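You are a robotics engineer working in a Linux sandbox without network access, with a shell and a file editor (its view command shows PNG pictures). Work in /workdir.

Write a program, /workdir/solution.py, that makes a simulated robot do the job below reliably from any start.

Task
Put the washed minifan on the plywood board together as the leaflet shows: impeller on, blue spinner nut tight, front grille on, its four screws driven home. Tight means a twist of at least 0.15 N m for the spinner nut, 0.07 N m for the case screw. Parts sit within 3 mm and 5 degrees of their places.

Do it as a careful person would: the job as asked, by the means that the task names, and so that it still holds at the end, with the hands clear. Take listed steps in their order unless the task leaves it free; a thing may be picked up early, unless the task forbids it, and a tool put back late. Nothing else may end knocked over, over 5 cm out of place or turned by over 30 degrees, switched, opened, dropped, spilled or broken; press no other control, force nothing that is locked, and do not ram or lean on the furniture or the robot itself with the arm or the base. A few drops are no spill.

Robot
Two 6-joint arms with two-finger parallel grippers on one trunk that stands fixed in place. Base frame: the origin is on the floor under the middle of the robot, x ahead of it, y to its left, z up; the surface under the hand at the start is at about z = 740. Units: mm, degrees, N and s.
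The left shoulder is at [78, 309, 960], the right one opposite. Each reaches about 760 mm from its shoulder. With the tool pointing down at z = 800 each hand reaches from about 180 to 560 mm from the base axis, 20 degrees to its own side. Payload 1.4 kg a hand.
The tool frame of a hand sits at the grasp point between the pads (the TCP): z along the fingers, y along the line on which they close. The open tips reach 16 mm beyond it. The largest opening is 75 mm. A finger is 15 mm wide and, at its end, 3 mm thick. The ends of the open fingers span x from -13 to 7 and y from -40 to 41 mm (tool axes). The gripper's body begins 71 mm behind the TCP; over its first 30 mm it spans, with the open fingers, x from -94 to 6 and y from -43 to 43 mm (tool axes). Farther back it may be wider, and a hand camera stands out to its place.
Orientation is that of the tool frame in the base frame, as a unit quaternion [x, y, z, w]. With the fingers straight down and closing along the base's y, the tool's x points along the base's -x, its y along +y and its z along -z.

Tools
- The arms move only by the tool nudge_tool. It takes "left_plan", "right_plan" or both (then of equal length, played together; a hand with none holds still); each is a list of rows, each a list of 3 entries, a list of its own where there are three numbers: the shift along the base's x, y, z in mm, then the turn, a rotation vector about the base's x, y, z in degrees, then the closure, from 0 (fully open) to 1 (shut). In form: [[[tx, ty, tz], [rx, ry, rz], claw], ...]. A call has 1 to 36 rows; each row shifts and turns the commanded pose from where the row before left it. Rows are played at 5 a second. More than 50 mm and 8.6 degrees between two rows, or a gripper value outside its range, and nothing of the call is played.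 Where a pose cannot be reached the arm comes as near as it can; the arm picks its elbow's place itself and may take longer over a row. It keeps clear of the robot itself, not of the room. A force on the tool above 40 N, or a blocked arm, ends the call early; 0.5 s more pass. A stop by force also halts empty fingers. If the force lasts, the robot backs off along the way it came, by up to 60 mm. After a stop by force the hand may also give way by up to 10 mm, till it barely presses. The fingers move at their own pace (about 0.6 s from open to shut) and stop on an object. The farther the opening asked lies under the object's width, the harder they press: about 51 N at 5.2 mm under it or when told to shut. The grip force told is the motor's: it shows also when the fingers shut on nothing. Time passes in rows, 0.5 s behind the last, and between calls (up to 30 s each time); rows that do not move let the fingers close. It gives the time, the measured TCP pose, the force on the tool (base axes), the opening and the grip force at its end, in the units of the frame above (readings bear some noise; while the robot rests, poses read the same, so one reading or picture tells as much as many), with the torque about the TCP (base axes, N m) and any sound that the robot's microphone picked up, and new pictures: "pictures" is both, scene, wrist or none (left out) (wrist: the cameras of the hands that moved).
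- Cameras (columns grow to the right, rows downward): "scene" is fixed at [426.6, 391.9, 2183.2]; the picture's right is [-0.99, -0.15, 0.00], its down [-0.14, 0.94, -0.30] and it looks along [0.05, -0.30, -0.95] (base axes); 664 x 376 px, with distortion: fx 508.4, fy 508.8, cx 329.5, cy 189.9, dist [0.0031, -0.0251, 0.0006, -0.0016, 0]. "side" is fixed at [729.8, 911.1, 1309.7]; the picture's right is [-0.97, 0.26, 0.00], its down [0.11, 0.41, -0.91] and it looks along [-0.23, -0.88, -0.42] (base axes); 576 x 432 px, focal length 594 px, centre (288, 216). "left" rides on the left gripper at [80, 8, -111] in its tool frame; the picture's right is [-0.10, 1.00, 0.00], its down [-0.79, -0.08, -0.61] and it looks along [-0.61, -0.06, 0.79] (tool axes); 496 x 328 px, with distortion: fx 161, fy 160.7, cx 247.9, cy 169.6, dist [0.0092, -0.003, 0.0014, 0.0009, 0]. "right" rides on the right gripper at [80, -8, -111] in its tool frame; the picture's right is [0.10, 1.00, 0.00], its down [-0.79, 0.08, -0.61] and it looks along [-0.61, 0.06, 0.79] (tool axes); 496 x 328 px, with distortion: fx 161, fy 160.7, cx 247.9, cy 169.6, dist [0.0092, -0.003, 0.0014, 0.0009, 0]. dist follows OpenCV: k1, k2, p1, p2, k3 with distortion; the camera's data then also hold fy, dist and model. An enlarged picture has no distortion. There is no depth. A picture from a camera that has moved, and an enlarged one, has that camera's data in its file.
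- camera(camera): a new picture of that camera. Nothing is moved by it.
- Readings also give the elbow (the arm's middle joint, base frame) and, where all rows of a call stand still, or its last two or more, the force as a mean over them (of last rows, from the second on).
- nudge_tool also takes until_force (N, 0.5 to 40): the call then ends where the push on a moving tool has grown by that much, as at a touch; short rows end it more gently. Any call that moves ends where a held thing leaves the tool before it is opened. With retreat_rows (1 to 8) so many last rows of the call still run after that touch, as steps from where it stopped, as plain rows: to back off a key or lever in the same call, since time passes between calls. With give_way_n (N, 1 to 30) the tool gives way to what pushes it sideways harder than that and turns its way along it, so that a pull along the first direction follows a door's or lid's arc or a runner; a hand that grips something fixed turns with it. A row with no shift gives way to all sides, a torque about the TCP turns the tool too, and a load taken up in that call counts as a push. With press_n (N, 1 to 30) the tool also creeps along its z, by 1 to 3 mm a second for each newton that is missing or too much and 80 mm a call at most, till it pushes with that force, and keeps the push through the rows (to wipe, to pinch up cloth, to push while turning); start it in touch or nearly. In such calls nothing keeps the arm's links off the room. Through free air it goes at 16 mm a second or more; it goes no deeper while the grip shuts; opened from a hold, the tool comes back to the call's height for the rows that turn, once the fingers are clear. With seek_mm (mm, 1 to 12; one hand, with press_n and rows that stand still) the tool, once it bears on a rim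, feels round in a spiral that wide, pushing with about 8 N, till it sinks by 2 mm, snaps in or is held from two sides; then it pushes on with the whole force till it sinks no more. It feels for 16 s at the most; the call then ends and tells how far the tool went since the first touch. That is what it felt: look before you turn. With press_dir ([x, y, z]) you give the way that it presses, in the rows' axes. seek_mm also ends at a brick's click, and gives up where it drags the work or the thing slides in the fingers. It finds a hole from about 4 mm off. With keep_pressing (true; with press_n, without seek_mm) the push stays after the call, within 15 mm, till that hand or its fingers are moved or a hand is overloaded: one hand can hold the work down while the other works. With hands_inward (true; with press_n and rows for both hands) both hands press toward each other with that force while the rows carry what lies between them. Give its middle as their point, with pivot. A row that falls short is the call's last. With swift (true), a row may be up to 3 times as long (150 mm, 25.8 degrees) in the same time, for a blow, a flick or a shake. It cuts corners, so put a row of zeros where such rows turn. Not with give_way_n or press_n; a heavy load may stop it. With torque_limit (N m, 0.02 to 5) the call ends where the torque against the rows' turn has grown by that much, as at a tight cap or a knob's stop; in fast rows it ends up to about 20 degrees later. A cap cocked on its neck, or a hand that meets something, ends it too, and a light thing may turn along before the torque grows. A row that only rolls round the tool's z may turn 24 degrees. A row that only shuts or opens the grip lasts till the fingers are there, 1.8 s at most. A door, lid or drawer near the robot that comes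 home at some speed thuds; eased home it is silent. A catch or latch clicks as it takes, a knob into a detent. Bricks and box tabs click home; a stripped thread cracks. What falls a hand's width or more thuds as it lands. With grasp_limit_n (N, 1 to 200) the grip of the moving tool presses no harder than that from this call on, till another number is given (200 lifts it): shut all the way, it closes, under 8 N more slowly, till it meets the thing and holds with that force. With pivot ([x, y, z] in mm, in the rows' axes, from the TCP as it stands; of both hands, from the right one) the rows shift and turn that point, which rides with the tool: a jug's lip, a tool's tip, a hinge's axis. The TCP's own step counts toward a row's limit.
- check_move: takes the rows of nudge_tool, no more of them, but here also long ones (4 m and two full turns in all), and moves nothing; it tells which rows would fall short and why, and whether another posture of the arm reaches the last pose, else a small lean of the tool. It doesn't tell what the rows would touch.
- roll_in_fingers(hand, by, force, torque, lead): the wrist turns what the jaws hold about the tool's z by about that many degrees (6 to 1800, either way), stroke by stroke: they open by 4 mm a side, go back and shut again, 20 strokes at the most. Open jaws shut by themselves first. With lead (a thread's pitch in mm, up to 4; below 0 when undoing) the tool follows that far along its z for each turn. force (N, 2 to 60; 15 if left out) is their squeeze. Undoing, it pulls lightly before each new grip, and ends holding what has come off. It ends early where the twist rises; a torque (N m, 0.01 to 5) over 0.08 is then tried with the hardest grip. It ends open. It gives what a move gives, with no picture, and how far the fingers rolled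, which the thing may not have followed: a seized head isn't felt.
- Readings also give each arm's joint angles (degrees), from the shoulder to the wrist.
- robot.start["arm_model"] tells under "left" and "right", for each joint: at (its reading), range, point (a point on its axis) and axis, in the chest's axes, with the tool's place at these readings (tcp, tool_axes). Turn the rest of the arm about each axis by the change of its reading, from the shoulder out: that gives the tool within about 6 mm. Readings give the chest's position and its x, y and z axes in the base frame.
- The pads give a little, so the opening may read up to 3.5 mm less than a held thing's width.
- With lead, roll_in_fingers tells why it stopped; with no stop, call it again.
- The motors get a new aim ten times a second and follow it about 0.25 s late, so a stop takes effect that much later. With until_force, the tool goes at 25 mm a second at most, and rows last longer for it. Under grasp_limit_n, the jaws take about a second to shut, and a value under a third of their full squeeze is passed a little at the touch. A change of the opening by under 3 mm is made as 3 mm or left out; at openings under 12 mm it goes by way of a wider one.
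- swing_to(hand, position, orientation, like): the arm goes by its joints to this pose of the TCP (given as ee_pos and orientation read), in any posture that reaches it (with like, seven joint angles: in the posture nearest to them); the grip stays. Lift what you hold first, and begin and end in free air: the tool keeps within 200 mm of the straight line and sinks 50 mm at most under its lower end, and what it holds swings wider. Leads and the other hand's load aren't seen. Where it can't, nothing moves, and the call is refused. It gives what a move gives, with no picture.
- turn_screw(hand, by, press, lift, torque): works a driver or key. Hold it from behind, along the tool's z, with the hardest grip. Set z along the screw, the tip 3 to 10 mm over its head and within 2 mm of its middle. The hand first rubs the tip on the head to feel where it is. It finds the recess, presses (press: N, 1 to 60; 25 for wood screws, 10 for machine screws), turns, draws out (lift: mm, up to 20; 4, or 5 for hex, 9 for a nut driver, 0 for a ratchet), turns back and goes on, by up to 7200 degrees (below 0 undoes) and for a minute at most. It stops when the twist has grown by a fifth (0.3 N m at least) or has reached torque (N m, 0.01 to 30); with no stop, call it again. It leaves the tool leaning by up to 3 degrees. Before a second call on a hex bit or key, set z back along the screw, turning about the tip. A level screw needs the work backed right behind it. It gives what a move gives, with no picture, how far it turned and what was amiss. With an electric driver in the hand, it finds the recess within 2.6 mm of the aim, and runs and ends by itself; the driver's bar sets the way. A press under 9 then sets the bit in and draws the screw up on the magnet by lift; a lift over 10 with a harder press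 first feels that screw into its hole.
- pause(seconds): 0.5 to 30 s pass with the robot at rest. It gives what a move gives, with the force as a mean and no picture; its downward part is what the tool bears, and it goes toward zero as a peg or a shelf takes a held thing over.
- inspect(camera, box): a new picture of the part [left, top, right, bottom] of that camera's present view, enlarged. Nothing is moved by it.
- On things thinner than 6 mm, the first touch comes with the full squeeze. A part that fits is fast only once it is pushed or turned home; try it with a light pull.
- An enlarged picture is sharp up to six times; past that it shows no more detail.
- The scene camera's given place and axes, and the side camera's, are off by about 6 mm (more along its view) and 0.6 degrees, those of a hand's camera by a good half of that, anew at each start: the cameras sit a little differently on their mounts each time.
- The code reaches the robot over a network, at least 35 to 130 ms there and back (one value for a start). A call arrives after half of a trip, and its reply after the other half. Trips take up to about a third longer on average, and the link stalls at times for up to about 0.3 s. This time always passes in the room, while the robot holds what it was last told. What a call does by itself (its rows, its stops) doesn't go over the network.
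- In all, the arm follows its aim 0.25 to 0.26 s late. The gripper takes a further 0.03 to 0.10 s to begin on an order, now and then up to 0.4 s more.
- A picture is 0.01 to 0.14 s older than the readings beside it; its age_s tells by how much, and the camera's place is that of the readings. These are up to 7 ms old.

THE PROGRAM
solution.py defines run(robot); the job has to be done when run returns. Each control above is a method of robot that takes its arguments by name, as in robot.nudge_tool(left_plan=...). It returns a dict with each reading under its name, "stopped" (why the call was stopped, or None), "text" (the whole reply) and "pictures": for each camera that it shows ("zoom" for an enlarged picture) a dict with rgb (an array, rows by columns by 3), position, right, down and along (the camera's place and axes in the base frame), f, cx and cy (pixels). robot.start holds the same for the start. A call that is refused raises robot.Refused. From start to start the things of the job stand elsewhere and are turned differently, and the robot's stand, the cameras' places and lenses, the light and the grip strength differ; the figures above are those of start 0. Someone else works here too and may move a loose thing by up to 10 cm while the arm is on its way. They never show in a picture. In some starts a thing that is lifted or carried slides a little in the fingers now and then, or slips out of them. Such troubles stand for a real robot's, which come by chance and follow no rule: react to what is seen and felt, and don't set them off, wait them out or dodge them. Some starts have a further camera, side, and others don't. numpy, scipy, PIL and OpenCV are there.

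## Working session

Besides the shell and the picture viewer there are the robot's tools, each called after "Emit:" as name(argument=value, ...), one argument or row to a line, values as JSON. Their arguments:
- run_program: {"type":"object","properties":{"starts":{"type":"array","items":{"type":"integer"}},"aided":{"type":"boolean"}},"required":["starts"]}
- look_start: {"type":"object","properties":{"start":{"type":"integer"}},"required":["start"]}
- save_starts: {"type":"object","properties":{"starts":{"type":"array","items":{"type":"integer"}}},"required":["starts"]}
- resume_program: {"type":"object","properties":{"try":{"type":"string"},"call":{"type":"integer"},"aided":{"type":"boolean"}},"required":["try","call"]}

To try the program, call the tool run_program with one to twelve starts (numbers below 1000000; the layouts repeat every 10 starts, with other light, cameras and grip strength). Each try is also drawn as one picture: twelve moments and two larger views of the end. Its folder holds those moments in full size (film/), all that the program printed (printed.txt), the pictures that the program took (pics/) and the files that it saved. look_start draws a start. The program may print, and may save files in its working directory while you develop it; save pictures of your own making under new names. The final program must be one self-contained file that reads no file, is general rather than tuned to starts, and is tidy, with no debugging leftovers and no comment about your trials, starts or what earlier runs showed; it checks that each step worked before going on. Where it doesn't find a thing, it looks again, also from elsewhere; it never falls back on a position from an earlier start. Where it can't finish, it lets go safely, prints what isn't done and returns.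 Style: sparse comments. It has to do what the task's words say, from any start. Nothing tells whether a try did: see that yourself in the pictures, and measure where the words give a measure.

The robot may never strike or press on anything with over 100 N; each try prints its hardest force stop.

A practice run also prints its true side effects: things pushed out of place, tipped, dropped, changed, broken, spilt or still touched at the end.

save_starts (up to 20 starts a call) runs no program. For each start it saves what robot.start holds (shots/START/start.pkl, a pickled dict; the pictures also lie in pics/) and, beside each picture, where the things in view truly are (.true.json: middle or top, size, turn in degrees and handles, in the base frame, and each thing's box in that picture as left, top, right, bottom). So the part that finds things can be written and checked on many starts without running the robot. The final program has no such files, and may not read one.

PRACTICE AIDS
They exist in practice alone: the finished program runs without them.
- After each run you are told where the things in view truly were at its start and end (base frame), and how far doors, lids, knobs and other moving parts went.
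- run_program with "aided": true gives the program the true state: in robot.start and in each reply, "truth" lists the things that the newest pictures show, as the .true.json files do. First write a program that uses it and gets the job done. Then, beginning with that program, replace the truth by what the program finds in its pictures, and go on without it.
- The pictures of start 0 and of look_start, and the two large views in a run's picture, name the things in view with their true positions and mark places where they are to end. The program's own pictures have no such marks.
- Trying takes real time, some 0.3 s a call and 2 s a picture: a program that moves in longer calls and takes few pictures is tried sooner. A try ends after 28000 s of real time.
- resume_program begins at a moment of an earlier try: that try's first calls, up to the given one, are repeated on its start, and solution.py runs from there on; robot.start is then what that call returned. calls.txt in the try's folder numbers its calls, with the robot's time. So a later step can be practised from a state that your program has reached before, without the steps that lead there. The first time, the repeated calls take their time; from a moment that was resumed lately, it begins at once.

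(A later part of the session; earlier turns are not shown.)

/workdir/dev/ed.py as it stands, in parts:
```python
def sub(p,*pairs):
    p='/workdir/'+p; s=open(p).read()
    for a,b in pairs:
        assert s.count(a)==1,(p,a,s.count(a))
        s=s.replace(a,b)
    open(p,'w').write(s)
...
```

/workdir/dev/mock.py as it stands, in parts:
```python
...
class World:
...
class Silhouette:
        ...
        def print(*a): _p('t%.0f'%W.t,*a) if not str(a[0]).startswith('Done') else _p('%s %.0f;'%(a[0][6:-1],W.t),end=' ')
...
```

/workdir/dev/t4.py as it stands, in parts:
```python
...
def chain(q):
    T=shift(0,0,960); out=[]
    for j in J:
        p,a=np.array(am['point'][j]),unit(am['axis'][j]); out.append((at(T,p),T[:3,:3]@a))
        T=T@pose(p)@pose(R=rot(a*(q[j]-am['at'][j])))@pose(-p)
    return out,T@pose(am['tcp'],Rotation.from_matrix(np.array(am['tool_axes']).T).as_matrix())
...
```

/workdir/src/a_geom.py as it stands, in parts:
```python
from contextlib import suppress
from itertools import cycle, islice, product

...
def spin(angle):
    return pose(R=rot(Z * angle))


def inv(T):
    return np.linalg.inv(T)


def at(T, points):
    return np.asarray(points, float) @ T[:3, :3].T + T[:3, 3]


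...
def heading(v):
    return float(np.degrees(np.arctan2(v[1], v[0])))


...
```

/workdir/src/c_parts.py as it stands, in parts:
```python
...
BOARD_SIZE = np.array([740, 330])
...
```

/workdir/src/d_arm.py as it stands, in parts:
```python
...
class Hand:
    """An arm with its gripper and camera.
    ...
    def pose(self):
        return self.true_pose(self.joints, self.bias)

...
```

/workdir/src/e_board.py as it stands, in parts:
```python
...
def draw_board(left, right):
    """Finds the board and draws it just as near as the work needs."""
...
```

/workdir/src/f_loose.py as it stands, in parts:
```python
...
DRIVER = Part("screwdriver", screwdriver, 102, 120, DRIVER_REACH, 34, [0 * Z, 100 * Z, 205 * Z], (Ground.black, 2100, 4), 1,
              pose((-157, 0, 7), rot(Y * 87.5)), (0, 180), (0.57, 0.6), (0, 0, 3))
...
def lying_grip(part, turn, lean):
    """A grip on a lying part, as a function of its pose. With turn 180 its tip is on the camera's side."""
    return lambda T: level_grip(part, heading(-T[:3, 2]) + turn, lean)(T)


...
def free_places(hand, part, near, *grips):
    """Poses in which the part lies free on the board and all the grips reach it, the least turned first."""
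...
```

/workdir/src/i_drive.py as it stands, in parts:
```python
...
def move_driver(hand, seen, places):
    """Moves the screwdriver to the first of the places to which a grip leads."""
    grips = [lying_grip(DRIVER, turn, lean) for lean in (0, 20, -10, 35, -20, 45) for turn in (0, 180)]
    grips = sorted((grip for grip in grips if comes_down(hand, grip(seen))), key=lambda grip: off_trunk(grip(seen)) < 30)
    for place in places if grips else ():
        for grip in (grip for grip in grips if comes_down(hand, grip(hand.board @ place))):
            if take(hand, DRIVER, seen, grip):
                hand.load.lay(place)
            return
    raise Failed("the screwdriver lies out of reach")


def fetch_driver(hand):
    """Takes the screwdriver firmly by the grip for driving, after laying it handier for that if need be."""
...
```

```bash
cd /workdir; cat src/e_board.py src/g_fan.py; cat dev/ed.py; sed -n 296,305p src/f_loose.py
```

```text
# ---------------------------------------------------------------- the board
# The fan stands at the edge of the arms' reach, so the board is drawn nearer for the work and pushed back after it.

DRIVER_LEAN, DRIVER_REACH, DRIVER_SWING = 70, 157.0, 50
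PEG, OFF_TRUNK = HOLDERS[0], 220


def look_from(hand, point, *view):
    view = hand.viewpoint(point, *view)
    if view is not None:
        hand.travel(view, gap=OPEN)
    return view is not None


def sight(hand, tries=6, radius=140):
    """Looks at the fan on the board from where the hand is. Returns its pose as seen, or None."""
    shot = hand.shot(at(hand.board, -25 * Z), radius)
    if hand.load:
        shot.hide(at(hand.pose, hand.load.hull))
    fit = Fit(shot, hand.fan, hand.board, hand.doubt_of(hand.board), tries)
    if fit.score < 0.6 or fit.count < 100:
        return None
    hand.learn(fit.pose, fit.information)
    return fit.pose


def inspect_fan(hand, *views):
    """Sights the fan from the given distances, leans and sides, and from others where that fails."""
    wanted, seen = max(len(views), 1), None
    for view in (*views, (270, 10, 0), (270, 30, 25), (270, 30, -25), (350, 20, 0)):
        if wanted and look_from(hand, hand.board[:3, 3], *view):
            found = sight(hand, 24, 160)
            if found is None:
                find_again(hand)
            else:
                seen, wanted = found, wanted - 1
    if seen is None:
        raise Failed("the fan is not to be seen")
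    return seen


def search_fan(hand, shot):
    level = shift(z=hand.board[2, 3])
    middle = level @ pose(hand.base * (X + Y) + 550 * unit(hand.pose[:3, 2] * (X + Y)))
    ground, best = Ground(shot, middle, -30, 450, 450), None
    for point, share in ground.peaks(ground.yellow(), 90, 4):
        for yaw in (0, 30, 60) if share > 0.2 and (best is None or best.score < 0.72) else ():
            hand.expect_board(middle @ pose(point * (X + Y), rot(Z * yaw)), 25, 10)
            fit = Fit(shot, hand.fan, hand.board, hand.doubt_of(hand.board), 15)
            if fit.count > 150 and (best is None or fit.score > best.score):
                best = fit
    return best if best and best.score > 0.6 else None


def levelled(hand, seen):
    return pose(seen[:3, 3] * (X + Y) + hand.board[2, 3] * Z, rot(Z * heading(seen[:3, 0])))


def find_again(hand):
    """Looks over the whole view for a fan that is not where it was."""
    board, fit = hand.board, search_fan(hand, hand.shot())
    if fit is not None:
        turn = offset(fit.pose, board)[5]
        board = levelled(hand, fit.pose @ spin(turn - wrap(turn, 90)))
    hand.expect_board(board, 40, 10)


def find_board(hand):
    """Finds the cage, and by the grille beside it which way the board lies."""
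    ahead = hand.toward((600, 0, 0))
    for aside, out in ((0, 430), (30, 400), (-30, 400), (0, 300), (60, 350)):
        yaw = ahead + aside
        place = (hand.base + out * rot(Z * yaw)[:, 0]) * (X + Y) + (hand.board[2, 3] + 230) * Z
        hand.travel(pose(place, leaning(yaw, 35)), 200, gap=OPEN)
        shot = hand.shot()
        fit = search_fan(hand, shot)
        if fit is None:
            continue
        ground = Ground(shot, fit.pose, -70, 360, 360)
        ways = [a for a in (0, 90, 180, 270) if abs(wrap(heading(fit.pose[:3, 1]) + a)) < 85]
        shares = [ground.yellow()[np.linalg.norm((ground.points - rot(Z * a) @ (-255 * X))[..., :2], axis=2) < 90].mean()
                  for a in ways]
        if max(shares) > 0.25:
            seen = fit.pose @ spin(ways[np.argmax(shares)])
            hand.expect_board(levelled(hand, seen), 60, 10)
            hand.learn(seen, np.linalg.inv(spread(3, 1)))
            return
    raise Failed("the board with the cage was not found")


def calibrate(hand):
    for point in ((40, -130, -87), (200, -20, -87), (-150, -100, -87)):
        place = at(hand.board, point)
        R = leaning(hand.toward(place), 15)
        hand.travel(hand.raised(pose(place - R @ (hand.mount[:3, 3] + 400 * rot(-Y * 32)[:, 2]), R), 120), gap=OPEN)
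        if hand.find_camera():
            return inspect_fan(hand, (270, 30, -30), (270, 30, 30), (380, 45, 0))
    raise Failed(f"the {hand.side} camera does not show the fingers clearly")


def gripping(point, yaw, lean):
    """The pose with the fingers' lowest corners level with the point and their pads over it."""
    R = leaning(yaw, lean)
    return pose(point - min(6 - lean / 8, 4) * rot(Z * yaw)[:, 0] - R @ FINGER_CORNER, R)


def drawn(way):
    """How the board moves, in its own axes, when its peg is drawn this way."""
    turn = np.degrees(np.cross(PEG, way)[2] / (235 ** 2 + PEG[:2] @ PEG[:2]))
    return pose(PEG + way) @ spin(turn) @ pose(-PEG)


def working_room(left, right, way):
    """The degrees that the arms have to spare once the board is drawn this way, less if its end comes near the trunk."""
    board = right.board @ drawn(way)
    heads, knobs = at(board, HOLES + 30 * Z), at(board, [[-250, 0, -20], [0, 0, 60]])
    return min(*(right.room(pose(p + DRIVER_REACH * Z, leaning(right.toward(p) + swing, DRIVER_LEAN)), 24)
                 for p in heads for swing in (-DRIVER_SWING, DRIVER_SWING)),
               *(right.room(gripping(p + 30 * Z, right.toward(p), 42)) for p in heads),
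               *(left.room(pose(p, leaning(left.toward(p), 42))) for p in knobs),
               (at(board, (330, -55, 0))[0] - OFF_TRUNK) / 3)


def peg_grip(hand, start, run):
    """A grip on the peg with which the arm can move it along the run, or None."""
    for aside in (0, 30, -30, 60, -60):
        for lean in (15, 25, 0, 35, 45, -15):
            T = gripping(start, hand.toward(start + run / 2) + aside, lean)
            if hand.clear(T) and hand.can(shift(z=40) @ T, T, pose(run + 15 * unit(run)) @ T, pose(run + 50 * Z) @ T):
                return T
    return None


def grip_peg(hand, run):
    """Takes the board by one of its pegs. False if the arm could not move it along the run."""
    middle = lambda: at(hand.board, HOLDERS.mean(0))
    find = lambda: Fit(hand.shot(middle(), 70), holders, hand.board, hand.doubt_of(hand.board), 12)
    for aside in (0, 30, -30, 0):
        fit = find() if look_from(hand, middle(), 230, 10, aside) else None
        if fit is None or fit.score < 0.6:
            hand.expect_board(hand.board, 40, 10)
            inspect_fan(hand)
            continue
        start = at(fit.pose, PEG - 12 * Z)
        grip = peg_grip(hand, start, run)
        if grip is None:
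            return False
        hand.travel(shift(z=40) @ grip, 0, gap=38)
        fit = find()
        grip = pose((fit.score > 0.5) * (at(fit.pose, PEG - 12 * Z) - start)) @ grip
        hand.move(shift(z=30) @ grip, grip, pace=(8, 4), rest=1)
        hand.settle(grip, within=1.5)
        hand.move(gap=0, rest=1, grasp_limit_n=200)
        if 13 < hand.gap < 21:
            return True
        hand.release(38)
    raise Failed("the board could not be taken by its peg")


def slide_board(hand, way):
    """Slides the board this way in its own axes, or part of it, as hard as it takes, and looks where it has got to."""
    runs = (share * hand.board[:3, :3] @ way * (X + Y) for share in (1, 0.75, 0.5))
    run = next((run for run in runs if grip_peg(hand, run)), None)
    if run is None:
        raise Failed("the board's peg is out of reach")
    before, moved, force = hand.pose, 0 * Z, 6 * unit(run) + 3 * Z
    outward = unit((before[:3, 3] - hand.base) * (X + Y))
    for _ in range(26):
        goal = moved + min(norm(run - moved), 18) * unit(run - moved)
        relief = 0.35 * max((goal - moved) @ outward, 0) * Z  # an arm that is held back from stretching bears down
        hand.move(hand.pushing(pose(goal) @ before, 0 * Z, force + relief), pace=(6, 3))
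        if hand.gap < 13:
            break
        moved = (hand.pose[:3, 3] - before[:3, 3]) * (X + Y)
        force += (goal - moved) / 8 + (norm(run - moved) < 18) * unit(run)
        if (run - moved) @ unit(run) < 5 or norm(force) > 30:
            break
    doubt = (12, 4) if hand.gap > 13 else (50, 12)
    hand.release(38)
    hand.expect_board(hand.board @ drawn(moved @ hand.board[:3, :3] * (X + Y)), *doubt)
    inspect_fan(hand)


def draw_board(left, right):
    """Finds the board and draws it just as near as the work needs."""
    left.park()
    find_board(right)
    calibrate(right)
    right.homes["board"] = right.board
    ways = [np.array([x, -y, 0.0]) for x in range(-10, 181, 10) for y in range(-20, 111, 10) if x or y]
    for least in (-4, -6, -8, -10):
        if working_room(left, right, 0 * Z) < least:
            way = max(ways, key=lambda way: min(working_room(left, right, way), 3) - norm(way) / 50)
            slide_board(right, way + 3 * unit(way))
    left.expect_board(right.board, 15, 3)


def return_board(hand):
    for play in (12, 12, 16, 20, 25, 30):
        way = (at(inv(hand.board) @ hand.homes.get("board", hand.board), PEG) - PEG) * (X + Y)
        if norm(way) < play:
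            return
        slide_board(hand, way)
    raise Failed("the board does not go back to its place")


# ---------------------------------------------------------------- impeller, nut and grille

IMPELLER_SEAT, NUT_START, NUT_SEAT, NUT_PITCH, NUT_TWIST = -41, -5.5, -11, 1.0, 0.3


def pick(hand, part, swings=(0,), seen=None):
    """Takes the part from where it was seen or is found, so that it can be put on the fan."""
    for _ in range(4):
        seen = search(hand, part) if seen is None else seen
        grip = upright_grip(hand, part, seen, hand.board[:3, 3], swings)
        if grip is None:
            raise Failed(f"the {part.name} lies out of reach")
        if take(hand, part, seen, grip):
            return hand.load
        seen = None
    raise Failed(f"the {part.name} could not be picked up")


def on_shaft(hand, part, seat):
    """The part's pose on the shaft, or None, and whether it is down on its seat."""
    for aside in (0, 30, -30):
        seated = inspect_fan(hand, (230, 25, aside)) @ shift(z=seat)
        seen = look(hand, part, seated, spread(0.4, 0.4, 6, 0.5, 0.5, 0.1), 6)
        if seen is not None and norm(offset(seated, seen)[:3]) < 4:
            return seen, True
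    return seen, False


def put_impeller(hand):
    seen = None
    for _ in range(4):
        load, seen = pick(hand, IMPELLER, seen=seen), None
        if not load.set_on(25, 4, -6, -8):
            load.lay()
            continue
        hand.move(load.goal(IMPELLER_SEAT - 5), pace=(3, 2), rest=1)
        load.let_go()
        seen, seated = on_shaft(hand, IMPELLER, IMPELLER_SEAT)
        if seated:
            return hand.park()
    raise Failed("the impeller does not go onto its shaft")


def arc(step, start, end, pose_at):
    return [pose_at(a) for a in np.linspace(start, end, int(np.ceil(abs(end - start) / step)) + 1)[1:]]


def run_nut_down(load):
    """Turns the nut on by quarter turns. True once it is tight."""
    hand, top = load.hand, min(load.place()[2], NUT_START + 1)
    for stroke in range(45):
        z = top - min(stroke * NUT_PITCH / 4, NUT_START - NUT_SEAT + 1)
        turn = lambda end, **how: hand.move(*arc(7.6, load.swing(), end, lambda a: load.goal(z - 3, a)), **how)
        if (turn(-45, torque_limit=0.15) or hand.twist > 0.15) and load.draw_tight(turn, NUT_TWIST):
            return True
        hand.move(load.goal(z - 0.5, load.swing()), gap=38, rest=1)
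        hand.move(*arc(15, load.swing(), 45, lambda a: load.goal(z - 0.5, a)), pace=(50, 20), swift=True)
        hand.catch_up(0.4)
        hand.move(load.goal(z - 0.5, 45), gap=0, rest=1, grasp_limit_n=45)
        if not holds(hand, NUT):
            break
    return False


def put_nut(hand):
    calibrate(hand)
    for _ in range(4):
        load = pick(hand, NUT, (-45, 45))
        if not load.set_on(12, 4, -3.5, NUT_START, 45):
            load.lay()
            continue
        hand.load = None
        try:
            tight = run_nut_down(load)
        finally:
            load.let_go()
        seen, seated = on_shaft(hand, NUT, NUT_SEAT)
        if tight and seated:
            return
        if seen is not None:
            raise Failed("the spinner nut does not come tight on the impeller")
    raise Failed("the spinner nut does not go onto the shaft")


def on_cage(hand):
    """The grille's pose on the cage, or None, and whether it sits there with its ears over the bosses."""
    for aside in (0, 30, -30):
        turns = sorted(range(-42, 48, 6), key=abs) if look_from(hand, hand.board[:3, 3], 270, 25, aside) else ()
        looks = (look(hand, GRILLE, hand.board @ spin(a), spread(4, 2), 18, strict=True) for a in turns)
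        seen = next((T for T in looks if T is not None), None)
        if seen is not None and (abs(offset(hand.board, seen)) < (4, 4, 3.5, 1.5, 1.5, 1.5)).all():
            return seen, True
    return seen, False


def put_grille(hand, other):
    seen = None
    for _ in range(4):
        load, seen = pick(hand, GRILLE, seen=seen), None
        if not load.set_on(32, 10, 3, 0):
            missed = holds(hand, GRILLE)
            load.lay(hand.homes[GRILLE.name])
            if missed:
                inspect_fan(hand)
            continue
        load.let_go()
        seen, seated = on_cage(hand)
        if seated:
            hand.fan = other.fan = grille
            return hand.park()
    raise Failed("the grille does not sit on the cage")
def sub(p,*pairs):
    p='/workdir/'+p; s=open(p).read()
    for a,b in pairs:
        assert s.count(a)==1,(p,a,s.count(a))
        s=s.replace(a,b)
    open(p,'w').write(s)
def cut(p,a,b,new):
    p='/workdir/'+p; s=open(p).read(); i=s.index(a); j=s.index(b,i) if b else len(s); open(p,'w').write(s[:i]+new+s[j:])
    """Poses in which the part lies free on the board and all the grips reach it, the least turned first."""
    places = [shift(x, y, -RIM_HEIGHT) @ spin(a) @ pose(-at(part.rest, part.middle) * X) @ part.rest
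              for x in range(200, 280, 15) for y in range(-15, 61, 15) for a in range(0, 360, 10)]
    for place in sorted(places, key=lambda T: between(T[:3, 2], near[:3, 2]) + 0.2 * norm(T[:2, 3] - near[:2, 3])):
        p = at(place, np.linspace(part.hull[0], part.hull[-1], 12))[:, :2]
        free = (abs(p) < BOARD_SIZE / 2 - 5).all() and np.hypot(*p.T).min() > 140
        if free and np.linalg.norm(p[:, None] - HOLDERS[:, :2], axis=2).min() > 55:
            poses = [grip(hand.board @ place) for grip in grips]
            if all(at_ease(hand, T) for T in poses) and all(comes_down(hand, T) for T in poses):
                yield place
```

```bash
cd /workdir; python3 - <<'E'
exec(open('dev/ed.py').read())
sub('src/i_drive.py',
('''    """Moves the screwdriver to the first of the places to which a grip leads."""
''','''    """Moves the screwdriver to the first of the places to which a grip leads, or to one where it can be taken either way round."""
    crosswise = free_places(hand, DRIVER, inv(hand.board) @ seen, lying_grip(DRIVER, 0, 0), lying_grip(DRIVER, 180, 0))
'''),
('for place in places if grips else ():','for place in chain(places, crosswise) if grips else ():'))
sub('src/a_geom.py',('import cycle, islice','import chain, cycle, islice'))
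E
export OMP_NUM_THREADS=1
(timeout 400 python3 dev/mock.py "[25]" "slip=.1,catch=.05,blind=.02" > /tmp/m25.txt 2>&1 &) ; timeout 400 python3 dev/mock.py "[10]" "slip=.1,catch=.05,blind=.02" > /tmp/m10.txt 2>&1; sleep 20; tail -20 /tmp/m25.txt /tmp/m10.txt 2>/dev/null || (tail -n 20 /tmp/m25.txt; tail -n 20 /tmp/m10.txt)
```

```text
== start 25
board in reach 45; impeller on 84; spinner nut tight 291; grille on 327; screws in 502; t565 Not done: screws driven home (the screwdriver lies out of reach).
left hand empty 565; left hand clear 567; right hand empty 567; board back 595; t601 Not done: screwdriver back (the screwdriver lies out of reach).
right hand clear 606; 
  sim 606 s, 443 calls, 96 pics, cpu 14 board [-0.1 -0.   0.   0.   0.   0.1] driver [   2.5 -158.3   56.9] [-41.0, -11.0, 0.0, -80.0, -4.2, -4.2, -4.2, -4.2]
== start 10
board in reach 44; impeller on 83; spinner nut tight 290; grille on 327; screws in 594; screws driven home 1924; left hand empty 1924; left hand clear 1926; right hand empty 1939; board back 2001; screwdriver back 2007; right hand clear 2011; 
  sim 2011 s, 1434 calls, 340 pics, cpu 35 board [-1.9  0.5  0.   0.   0.  -0. ] driver [-0.  -1.9 -0.4] [-41.0, -11.0, 0.0, -80.0, -8.5, -8.5, -8.5, -8.5]
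```

```bash
cd /workdir; sed -n 1,200p dev/mock.py | grep -n "driver\|def \|drop" | head -80
```

```text
7:    def __init__(s,part,T): s.part,s.T,s.hand,s.on,s.turns=part,T,None,None,0
10:    def __init__(w,n,slip=0,catch=0,blind=0,seed=0,verbose=False):
15:        c=th['cross screwdriver']; w.board=pose((*c['centre'][:2],841),rot(Z*(c['yaw']-90)))@shift(-325,11); w.board0=w.board
18:                  Thing(DRIVER,pose(loc('cross screwdriver')-55*Y)@spin(-90)@DRIVER.rest)]+[Thing(UPRIGHT_SCREW,pose(h+(STANDING-SCREW)*Z)) for h in HOLDERS]
25:    def where(w,t): return w.T[t.hand]@t.T if t.hand else w.board@t.T
26:    def reply(w,stopped=None,text=''):
30:    def short(w,s,T):
35:    def check_move(w,**k):
42:    def say(w,*a):
44:    def drop(w,s,fell=False):
64:    def nudge_tool(w,swift=False,torque_limit=None,grasp_limit_n=None,**k):
96:                    if t.fall<0: w.drop(s,True); w.gap[s]=0; return w.reply('what it held has left the tool')
99:                if want>w.gap[s]+1: w.drop(s,t!='peg' and 'dtravel' in sys._getframe(1).f_code.co_name); w.gap[s]=want
112:    def inspect(w,camera,box):
117:        def paint(T,r,z0,z1,col):
125:    def __init__(s,shot,model,guess,doubt,tries=4):
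127:        c={cage:[w.board] if w.gr.on!='fan' else [],holders:[w.board],open_fingers:[guess],grille:[w.where(w.gr)],impeller:[w.where(w.imp)],nut:[w.where(w.nut)],driver_tip:[w.where(w.dr)],screwdriver:[w.where(w.dr)],
140:    def __init__(s,shot,poses,reach):
149:        def print(*a): _p('t%.0f'%W.t,*a) if not str(a[0]).startswith('Done') else _p('%s %.0f;'%(a[0][6:-1],W.t),end=' ')
153:        print('\n  sim %.0f s, %d calls, %d pics, cpu %.0f'%(W.t,W.calls,W.pics,time.time()-t0),'board',offset(W.board0,W.board),'driver',at(inv(W.dr0)@W.where(W.dr),DRIVER.middle)-DRIVER.middle,[round(float(t.T[2,3]),1) for t in W.things],flush=True)
```

```bash
cd /workdir; sed -n 1,64p dev/mock.py; sed -n 143,160p dev/mock.py
```

```text
import sys,glob,pickle,json,time,traceback
for f in sorted(glob.glob('/workdir/src/*.py')): exec(compile(open(f).read(),f,'exec'))
np.set_printoptions(precision=1,suppress=True,linewidth=170)
class Refused(Exception): pass
UPTURNED_SCREW=Part('screw',None,9.5,10,6.5,5,[0*Z],rest=ON_ITS_HEAD)
class Thing:
    def __init__(s,part,T): s.part,s.T,s.hand,s.on,s.turns=part,T,None,None,0
class World:
    Refused=Refused
    def __init__(w,n,slip=0,catch=0,blind=0,seed=0,verbose=False):
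        w.start=pickle.load(open(f'/workdir/shots/{n}/start.pkl','rb')); w.rng=np.random.default_rng(seed); w.slip,w.catch,w.blind,w.v=slip,catch,blind,verbose
        th={}
        for f in glob.glob(f'/workdir/shots/{n}/pics/*.true.json'):
            for t in json.load(open(f))['things']: th[t['name']]=t
        c=th['cross screwdriver']; w.board=pose((*c['centre'][:2],841),rot(Z*(c['yaw']-90)))@shift(-325,11); w.board0=w.board
        loc=lambda name:at(inv(w.board),th[name]['centre'])*(1,1,0)-87*Z
        w.things=[Thing(IMPELLER,pose(loc('fan impeller'))),Thing(NUT,pose(loc('spinner nut'))),Thing(GRILLE,pose(loc('front grille'))@GRILLE.rest),
                  Thing(DRIVER,pose(loc('cross screwdriver')-55*Y)@spin(-90)@DRIVER.rest)]+[Thing(UPRIGHT_SCREW,pose(h+(STANDING-SCREW)*Z)) for h in HOLDERS]
        w.imp,w.nut,w.gr,w.dr=w.things[:4]; w.screws=w.things[4:]; w.dr0=w.board@w.dr.T
        for s in w.screws: s.on='holder'
        w.T,w.gap,w.base,w.mount,w.held,w.twist={},{},{},{},{},{}
        for s in('left','right'):
            h=Hand(w,s); w.T[s],w.gap[s],w.base[s],w.mount[s],w.held[s],w.twist[s]=h.reading,75,h.base,h.mount,None,0
        w.t=0; w.calls=0; w.pics=0; w.caught=False
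    def where(w,t): return w.T[t.hand]@t.T if t.hand else w.board@t.T
    def reply(w,stopped=None,text=''):
        o=dict(stopped=stopped,text=text,time=w.t); w.calls+=1; w.t+=.1
        for s in w.T: o.update({s+'_ee_pos':w.T[s][:3,3].tolist(),s+'_orientation':Rotation.from_matrix(w.T[s][:3,:3]).as_quat().tolist(),s+'_finger_gap':w.gap[s],s+'_ft_force':[0,0,0],s+'_moment':[0,0,w.twist[s]],s+'_grasp_force':0,s+'_joint angles':[0]*7})
        return o
    def short(w,s,T):
        q=inverse(w.base[s],T)
        if norm(offset(forward(w.base[s],q),T))>1.5 or (q<LOWEST-2).any() or (q>HIGHEST+2).any(): return 'limit %s'%q
        p=at(T,HAND_HULL)
        if off_trunk(T)<22 or ((p[:,0]<110)&(abs(p[:,1])<420)&(p[:,2]<1040)).any(): return 'trunk %s'%p[p[:,0].argmin()]
    def check_move(w,**k):
        (name,rows),=k.items(); s=name[:-5]; T=w.T[s]; assert 1<=len(rows)<=36
        if sum(norm(r[0]) for r in rows)>4000 or sum(norm(r[1]) for r in rows)>720: raise Refused('long')
        for a,b,c in rows:
            T=pose(T[:3,3]+a,rot(b)@T[:3,:3])
            if w.short(s,T): return w.reply(text='fall short')
        return w.reply()
    def say(w,*a):
        if w.v: print('  t%.0f'%w.t,*a)
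    def drop(w,s,fell=False):
        t=w.held[s]; w.held[s]=None; w.twist[s]=0
        if t=='peg': return
        T=inv(w.board)@w.where(t); t.hand=None; p=T[:3,3]; yaw=heading(T[:3,0])
        if t in(w.imp,w.nut,w.gr) and norm(p[:2])<4 and not fell:
            t.on='fan'; t.T=shift(z={w.imp:IMPELLER_SEAT,w.nut:max(NUT_START-t.turns,NUT_SEAT),w.gr:0}[t])@spin(yaw)
        elif t in w.screws and not fell and T[2,2]>.97 and np.linalg.norm((HOLES-p)[:,:2],axis=1).min()<3:
            t.on='hole'; t.T=pose(HOLES[np.linalg.norm((HOLES-p)[:,:2],axis=1).argmin()]+(HEAD_LOOSE-SCREW)*Z)
            if w.rng.random()<w.catch/2: t.T=shift(4,1,4)@t.T
        elif t in w.screws and not fell and T[2,2]>.95 and np.linalg.norm((HOLDERS-p)[:,:2],axis=1).min()<3: t.on='holder'; t.T=pose(p*(1,1,0)+(STANDING-70-SCREW)*Z)
        elif t in w.screws and np.linalg.norm((HOLES-p)[:,:2],axis=1).min()<22:
            t.on=None; t.T=pose(HOLES[np.linalg.norm((HOLES-p)[:,:2],axis=1).argmin()]*1.04+6*Z)@spin(w.rng.uniform(0,360))@pose(-at(ON_ITS_SIDE,MID_SCREW)*X)@ON_ITS_SIDE
        else:
            part=(LYING_SCREW if (w.rng.random()<.5 if fell else abs(T[2,2])<.8) else UPTURNED_SCREW if (w.rng.random()<.6 if fell else T[2,2]<0) else UPRIGHT_SCREW) if t in w.screws else t.part; t.on=None; m=at(T,part.middle)
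            if fell:
                m=m+w.rng.normal(0,15,3); m[:2]=unit(m[:2])*max(norm(m[:2]),215 if t is w.gr else 90 if t in w.screws else 180)
            if part in(LYING_SCREW,DRIVER): yaw=w.rng.uniform(0,360) if fell else heading(T[:3,2])
            if not fell and abs(m[2]+87-at(part.rest,part.middle)[2])>6: print('   !! released in the air',part.name,m)
            t.T=pose((m[0],m[1],-87-14*(abs(m[:2])>BOARD_SIZE/2).any()))@spin(yaw)@pose(-at(part.rest,part.middle)*X)@part.rest
        w.say('fell' if fell else 'released',t.part.name,t.on,t.T[:3,3])
    def nudge_tool(w,swift=False,torque_limit=None,grasp_limit_n=None,**k):
            T=w.where(x); m=at(T,MID_SCREW)
            if not x.on and not x.hand and norm((m-at(poses[0],MID_SCREW))[:2])<reach and shot.sees(shot.pixel(m)) and min(between(T[:3,2],P[:3,2]) for P in poses)<20 and w.rng.random()>=w.blind: s.score,s.pose=.75,T
if __name__=='__main__':
    kw=eval('dict(%s)'%(sys.argv[2] if len(sys.argv)>2 else ''))
    for n in eval(sys.argv[1]):
        t0=time.time(); print('== start',n); W=World(n%20,**dict(dict(seed=n),**kw)); _p=print
        def print(*a): _p('t%.0f'%W.t,*a) if not str(a[0]).startswith('Done') else _p('%s %.0f;'%(a[0][6:-1],W.t),end=' ')
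        try: run(W)
        except Exception: traceback.print_exc()
        print=_p
        print('\n  sim %.0f s, %d calls, %d pics, cpu %.0f'%(W.t,W.calls,W.pics,time.time()-t0),'board',offset(W.board0,W.board),'driver',at(inv(W.dr0)@W.where(W.dr),DRIVER.middle)-DRIVER.middle,[round(float(t.T[2,3]),1) for t in W.things],flush=True)
```

```bash
cd /workdir; cat > dev/t130.py <<'E'
import sys
src=open('/workdir/dev/mock.py').read().split("if __name__")[0]
exec(src)
n=int(sys.argv[1])
W=World(n); L,R=Hand(W,'left'),Hand(W,'right'); draw_board(L,R); R.fan=grille; W.gr.on='fan'; W.gr.T=np.eye(4)
print('board',W.board[:3,3],heading(W.board[:3,0]))
for m in eval(sys.argv[2]):
    out=[]
    for yaw in range(0,360,45):
        W.dr.T=pose((m[0],m[1],-87-14*(abs(np.array(m))>BOARD_SIZE/2).any()))@spin(yaw)@pose(-at(DRIVER.rest,DRIVER.middle)*X)@DRIVER.rest
        W.dr.hand=None; W.held['right']=None; R.load=None; t=W.t
        try: fetch_driver(R); out.append('%3.0f'%(W.t-t))
        except Failed as e: out.append(str(e)[-9:])
        W.dr.hand=None; W.held['right']=None; R.load=None
    print(m,at(W.board,(*m,0))[:2],out,flush=True)
E
export OMP_NUM_THREADS=1
(timeout 500 python3 dev/t130.py 5 "[(200,0),(280,0),(150,-110),(250,-100)]" > /tmp/a.txt 2>&1 &); timeout 500 python3 dev/t130.py 3 "[(200,0),(280,0),(150,-110),(250,-100)]"; sleep 10; cat /tmp/a.txt
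```

```text
board [483.9 -34.9 841. ] -95.11488278888105
(200, 0) [ 466.  -234.1] [' 19', ' 52', ' 51', ' 55', ' 60', ' 58', ' 54', ' 53']
(280, 0) [ 458.9 -313.7] [' 22', ' 51', ' 51', ' 54', ' 59', ' 57', ' 53', ' 53']
(150, -110) [ 360.9 -174.4] [' of reach', ' of reach', ' of reach', ' of reach', ' of reach', ' 19', ' 56', ' of reach']
(250, -100) [ 362.  -274.9] [' 19', ' 20', ' 18', ' of reach', ' 57', ' of reach', ' 50', ' 53']
board [501.  -92.6 841. ] -135.47057624047866
(200, 0) [ 358.4 -232.8] [' 49', ' 22', ' 20', ' 46', ' 46', ' 53', ' 51', ' 55']
(280, 0) [ 301.4 -288.9] [' 53', ' 22', ' 19', ' 17', ' 45', ' 51', ' 50', ' 52']
(150, -110) [ 316.9 -119.3] [' of reach', ' of reach', ' of reach', ' of reach', ' of reach', ' 18', ' 25', ' of reach']
(250, -100) [ 252.7 -196.6] [' 48', ' 23', ' 20', ' of reach', ' 43', ' of reach', ' 50', ' 54']
```

```bash
cd /workdir; export OMP_NUM_THREADS=1; python3 dev/names.py; (timeout 300 python3 dev/mock.py "[1]" > /tmp/a.txt 2>&1 &); timeout 300 python3 dev/mock.py "[7]"; sleep 5; cat /tmp/a.txt; cat src/*.py > solution.py; python3 -c "import ast;ast.parse(open('solution.py').read())"; awk '{ if (length>m) m=length } END {print m, NR}' solution.py; rm -rf old/src_053; cp -r src old/src_053
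```

```text
unused local step in slopes
unused local zero in slopes
unused local radius in circle
unused local ring in cylinder
unused local g in lambda
unused local b in lambda
unused local g in lambda
unused local g in lambda
unused local skin in finger_room
unused local gap in gripper_hulls
unused local solids in leeway
unused local ground in find_board
unused local rim in grille_on_cage
unused local place in upright_grip
unused local pose_at in arc
unused local proud in find_heads
unused local play in put_screws
longest line 137
== start 7
board in reach 43; impeller on 82; spinner nut tight 286; grille on 323; screws in 479; screws driven home 1831; left hand empty 1831; left hand clear 1832; right hand empty 1848; board back 1912; screwdriver back 1919; right hand clear 1921; 
  sim 1921 s, 1347 calls, 294 pics, cpu 35 board [-1.4  1.4  0.   0.   0.   0. ] driver [-0.1 -1.4 -1.4] [-41.0, -11.0, 0.0, -80.0, -8.5, -8.5, -8.5, -8.5]
== start 1
board in reach 40; impeller on 80; spinner nut tight 285; grille on 322; screws in 495; screws driven home 1811; left hand empty 1811; left hand clear 1812; right hand empty 1826; board back 1886; screwdriver back 1892; right hand clear 1896; 
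  sim 1896 s, 1326 calls, 290 pics, cpu 34 board [-0.1 -0.   0.   0.   0.   0.1] driver [-0.  -0.4 -0.5] [-41.0, -11.0, 0.0, -80.0, -8.5, -8.5, -8.5, -8.5]
137 2050
```

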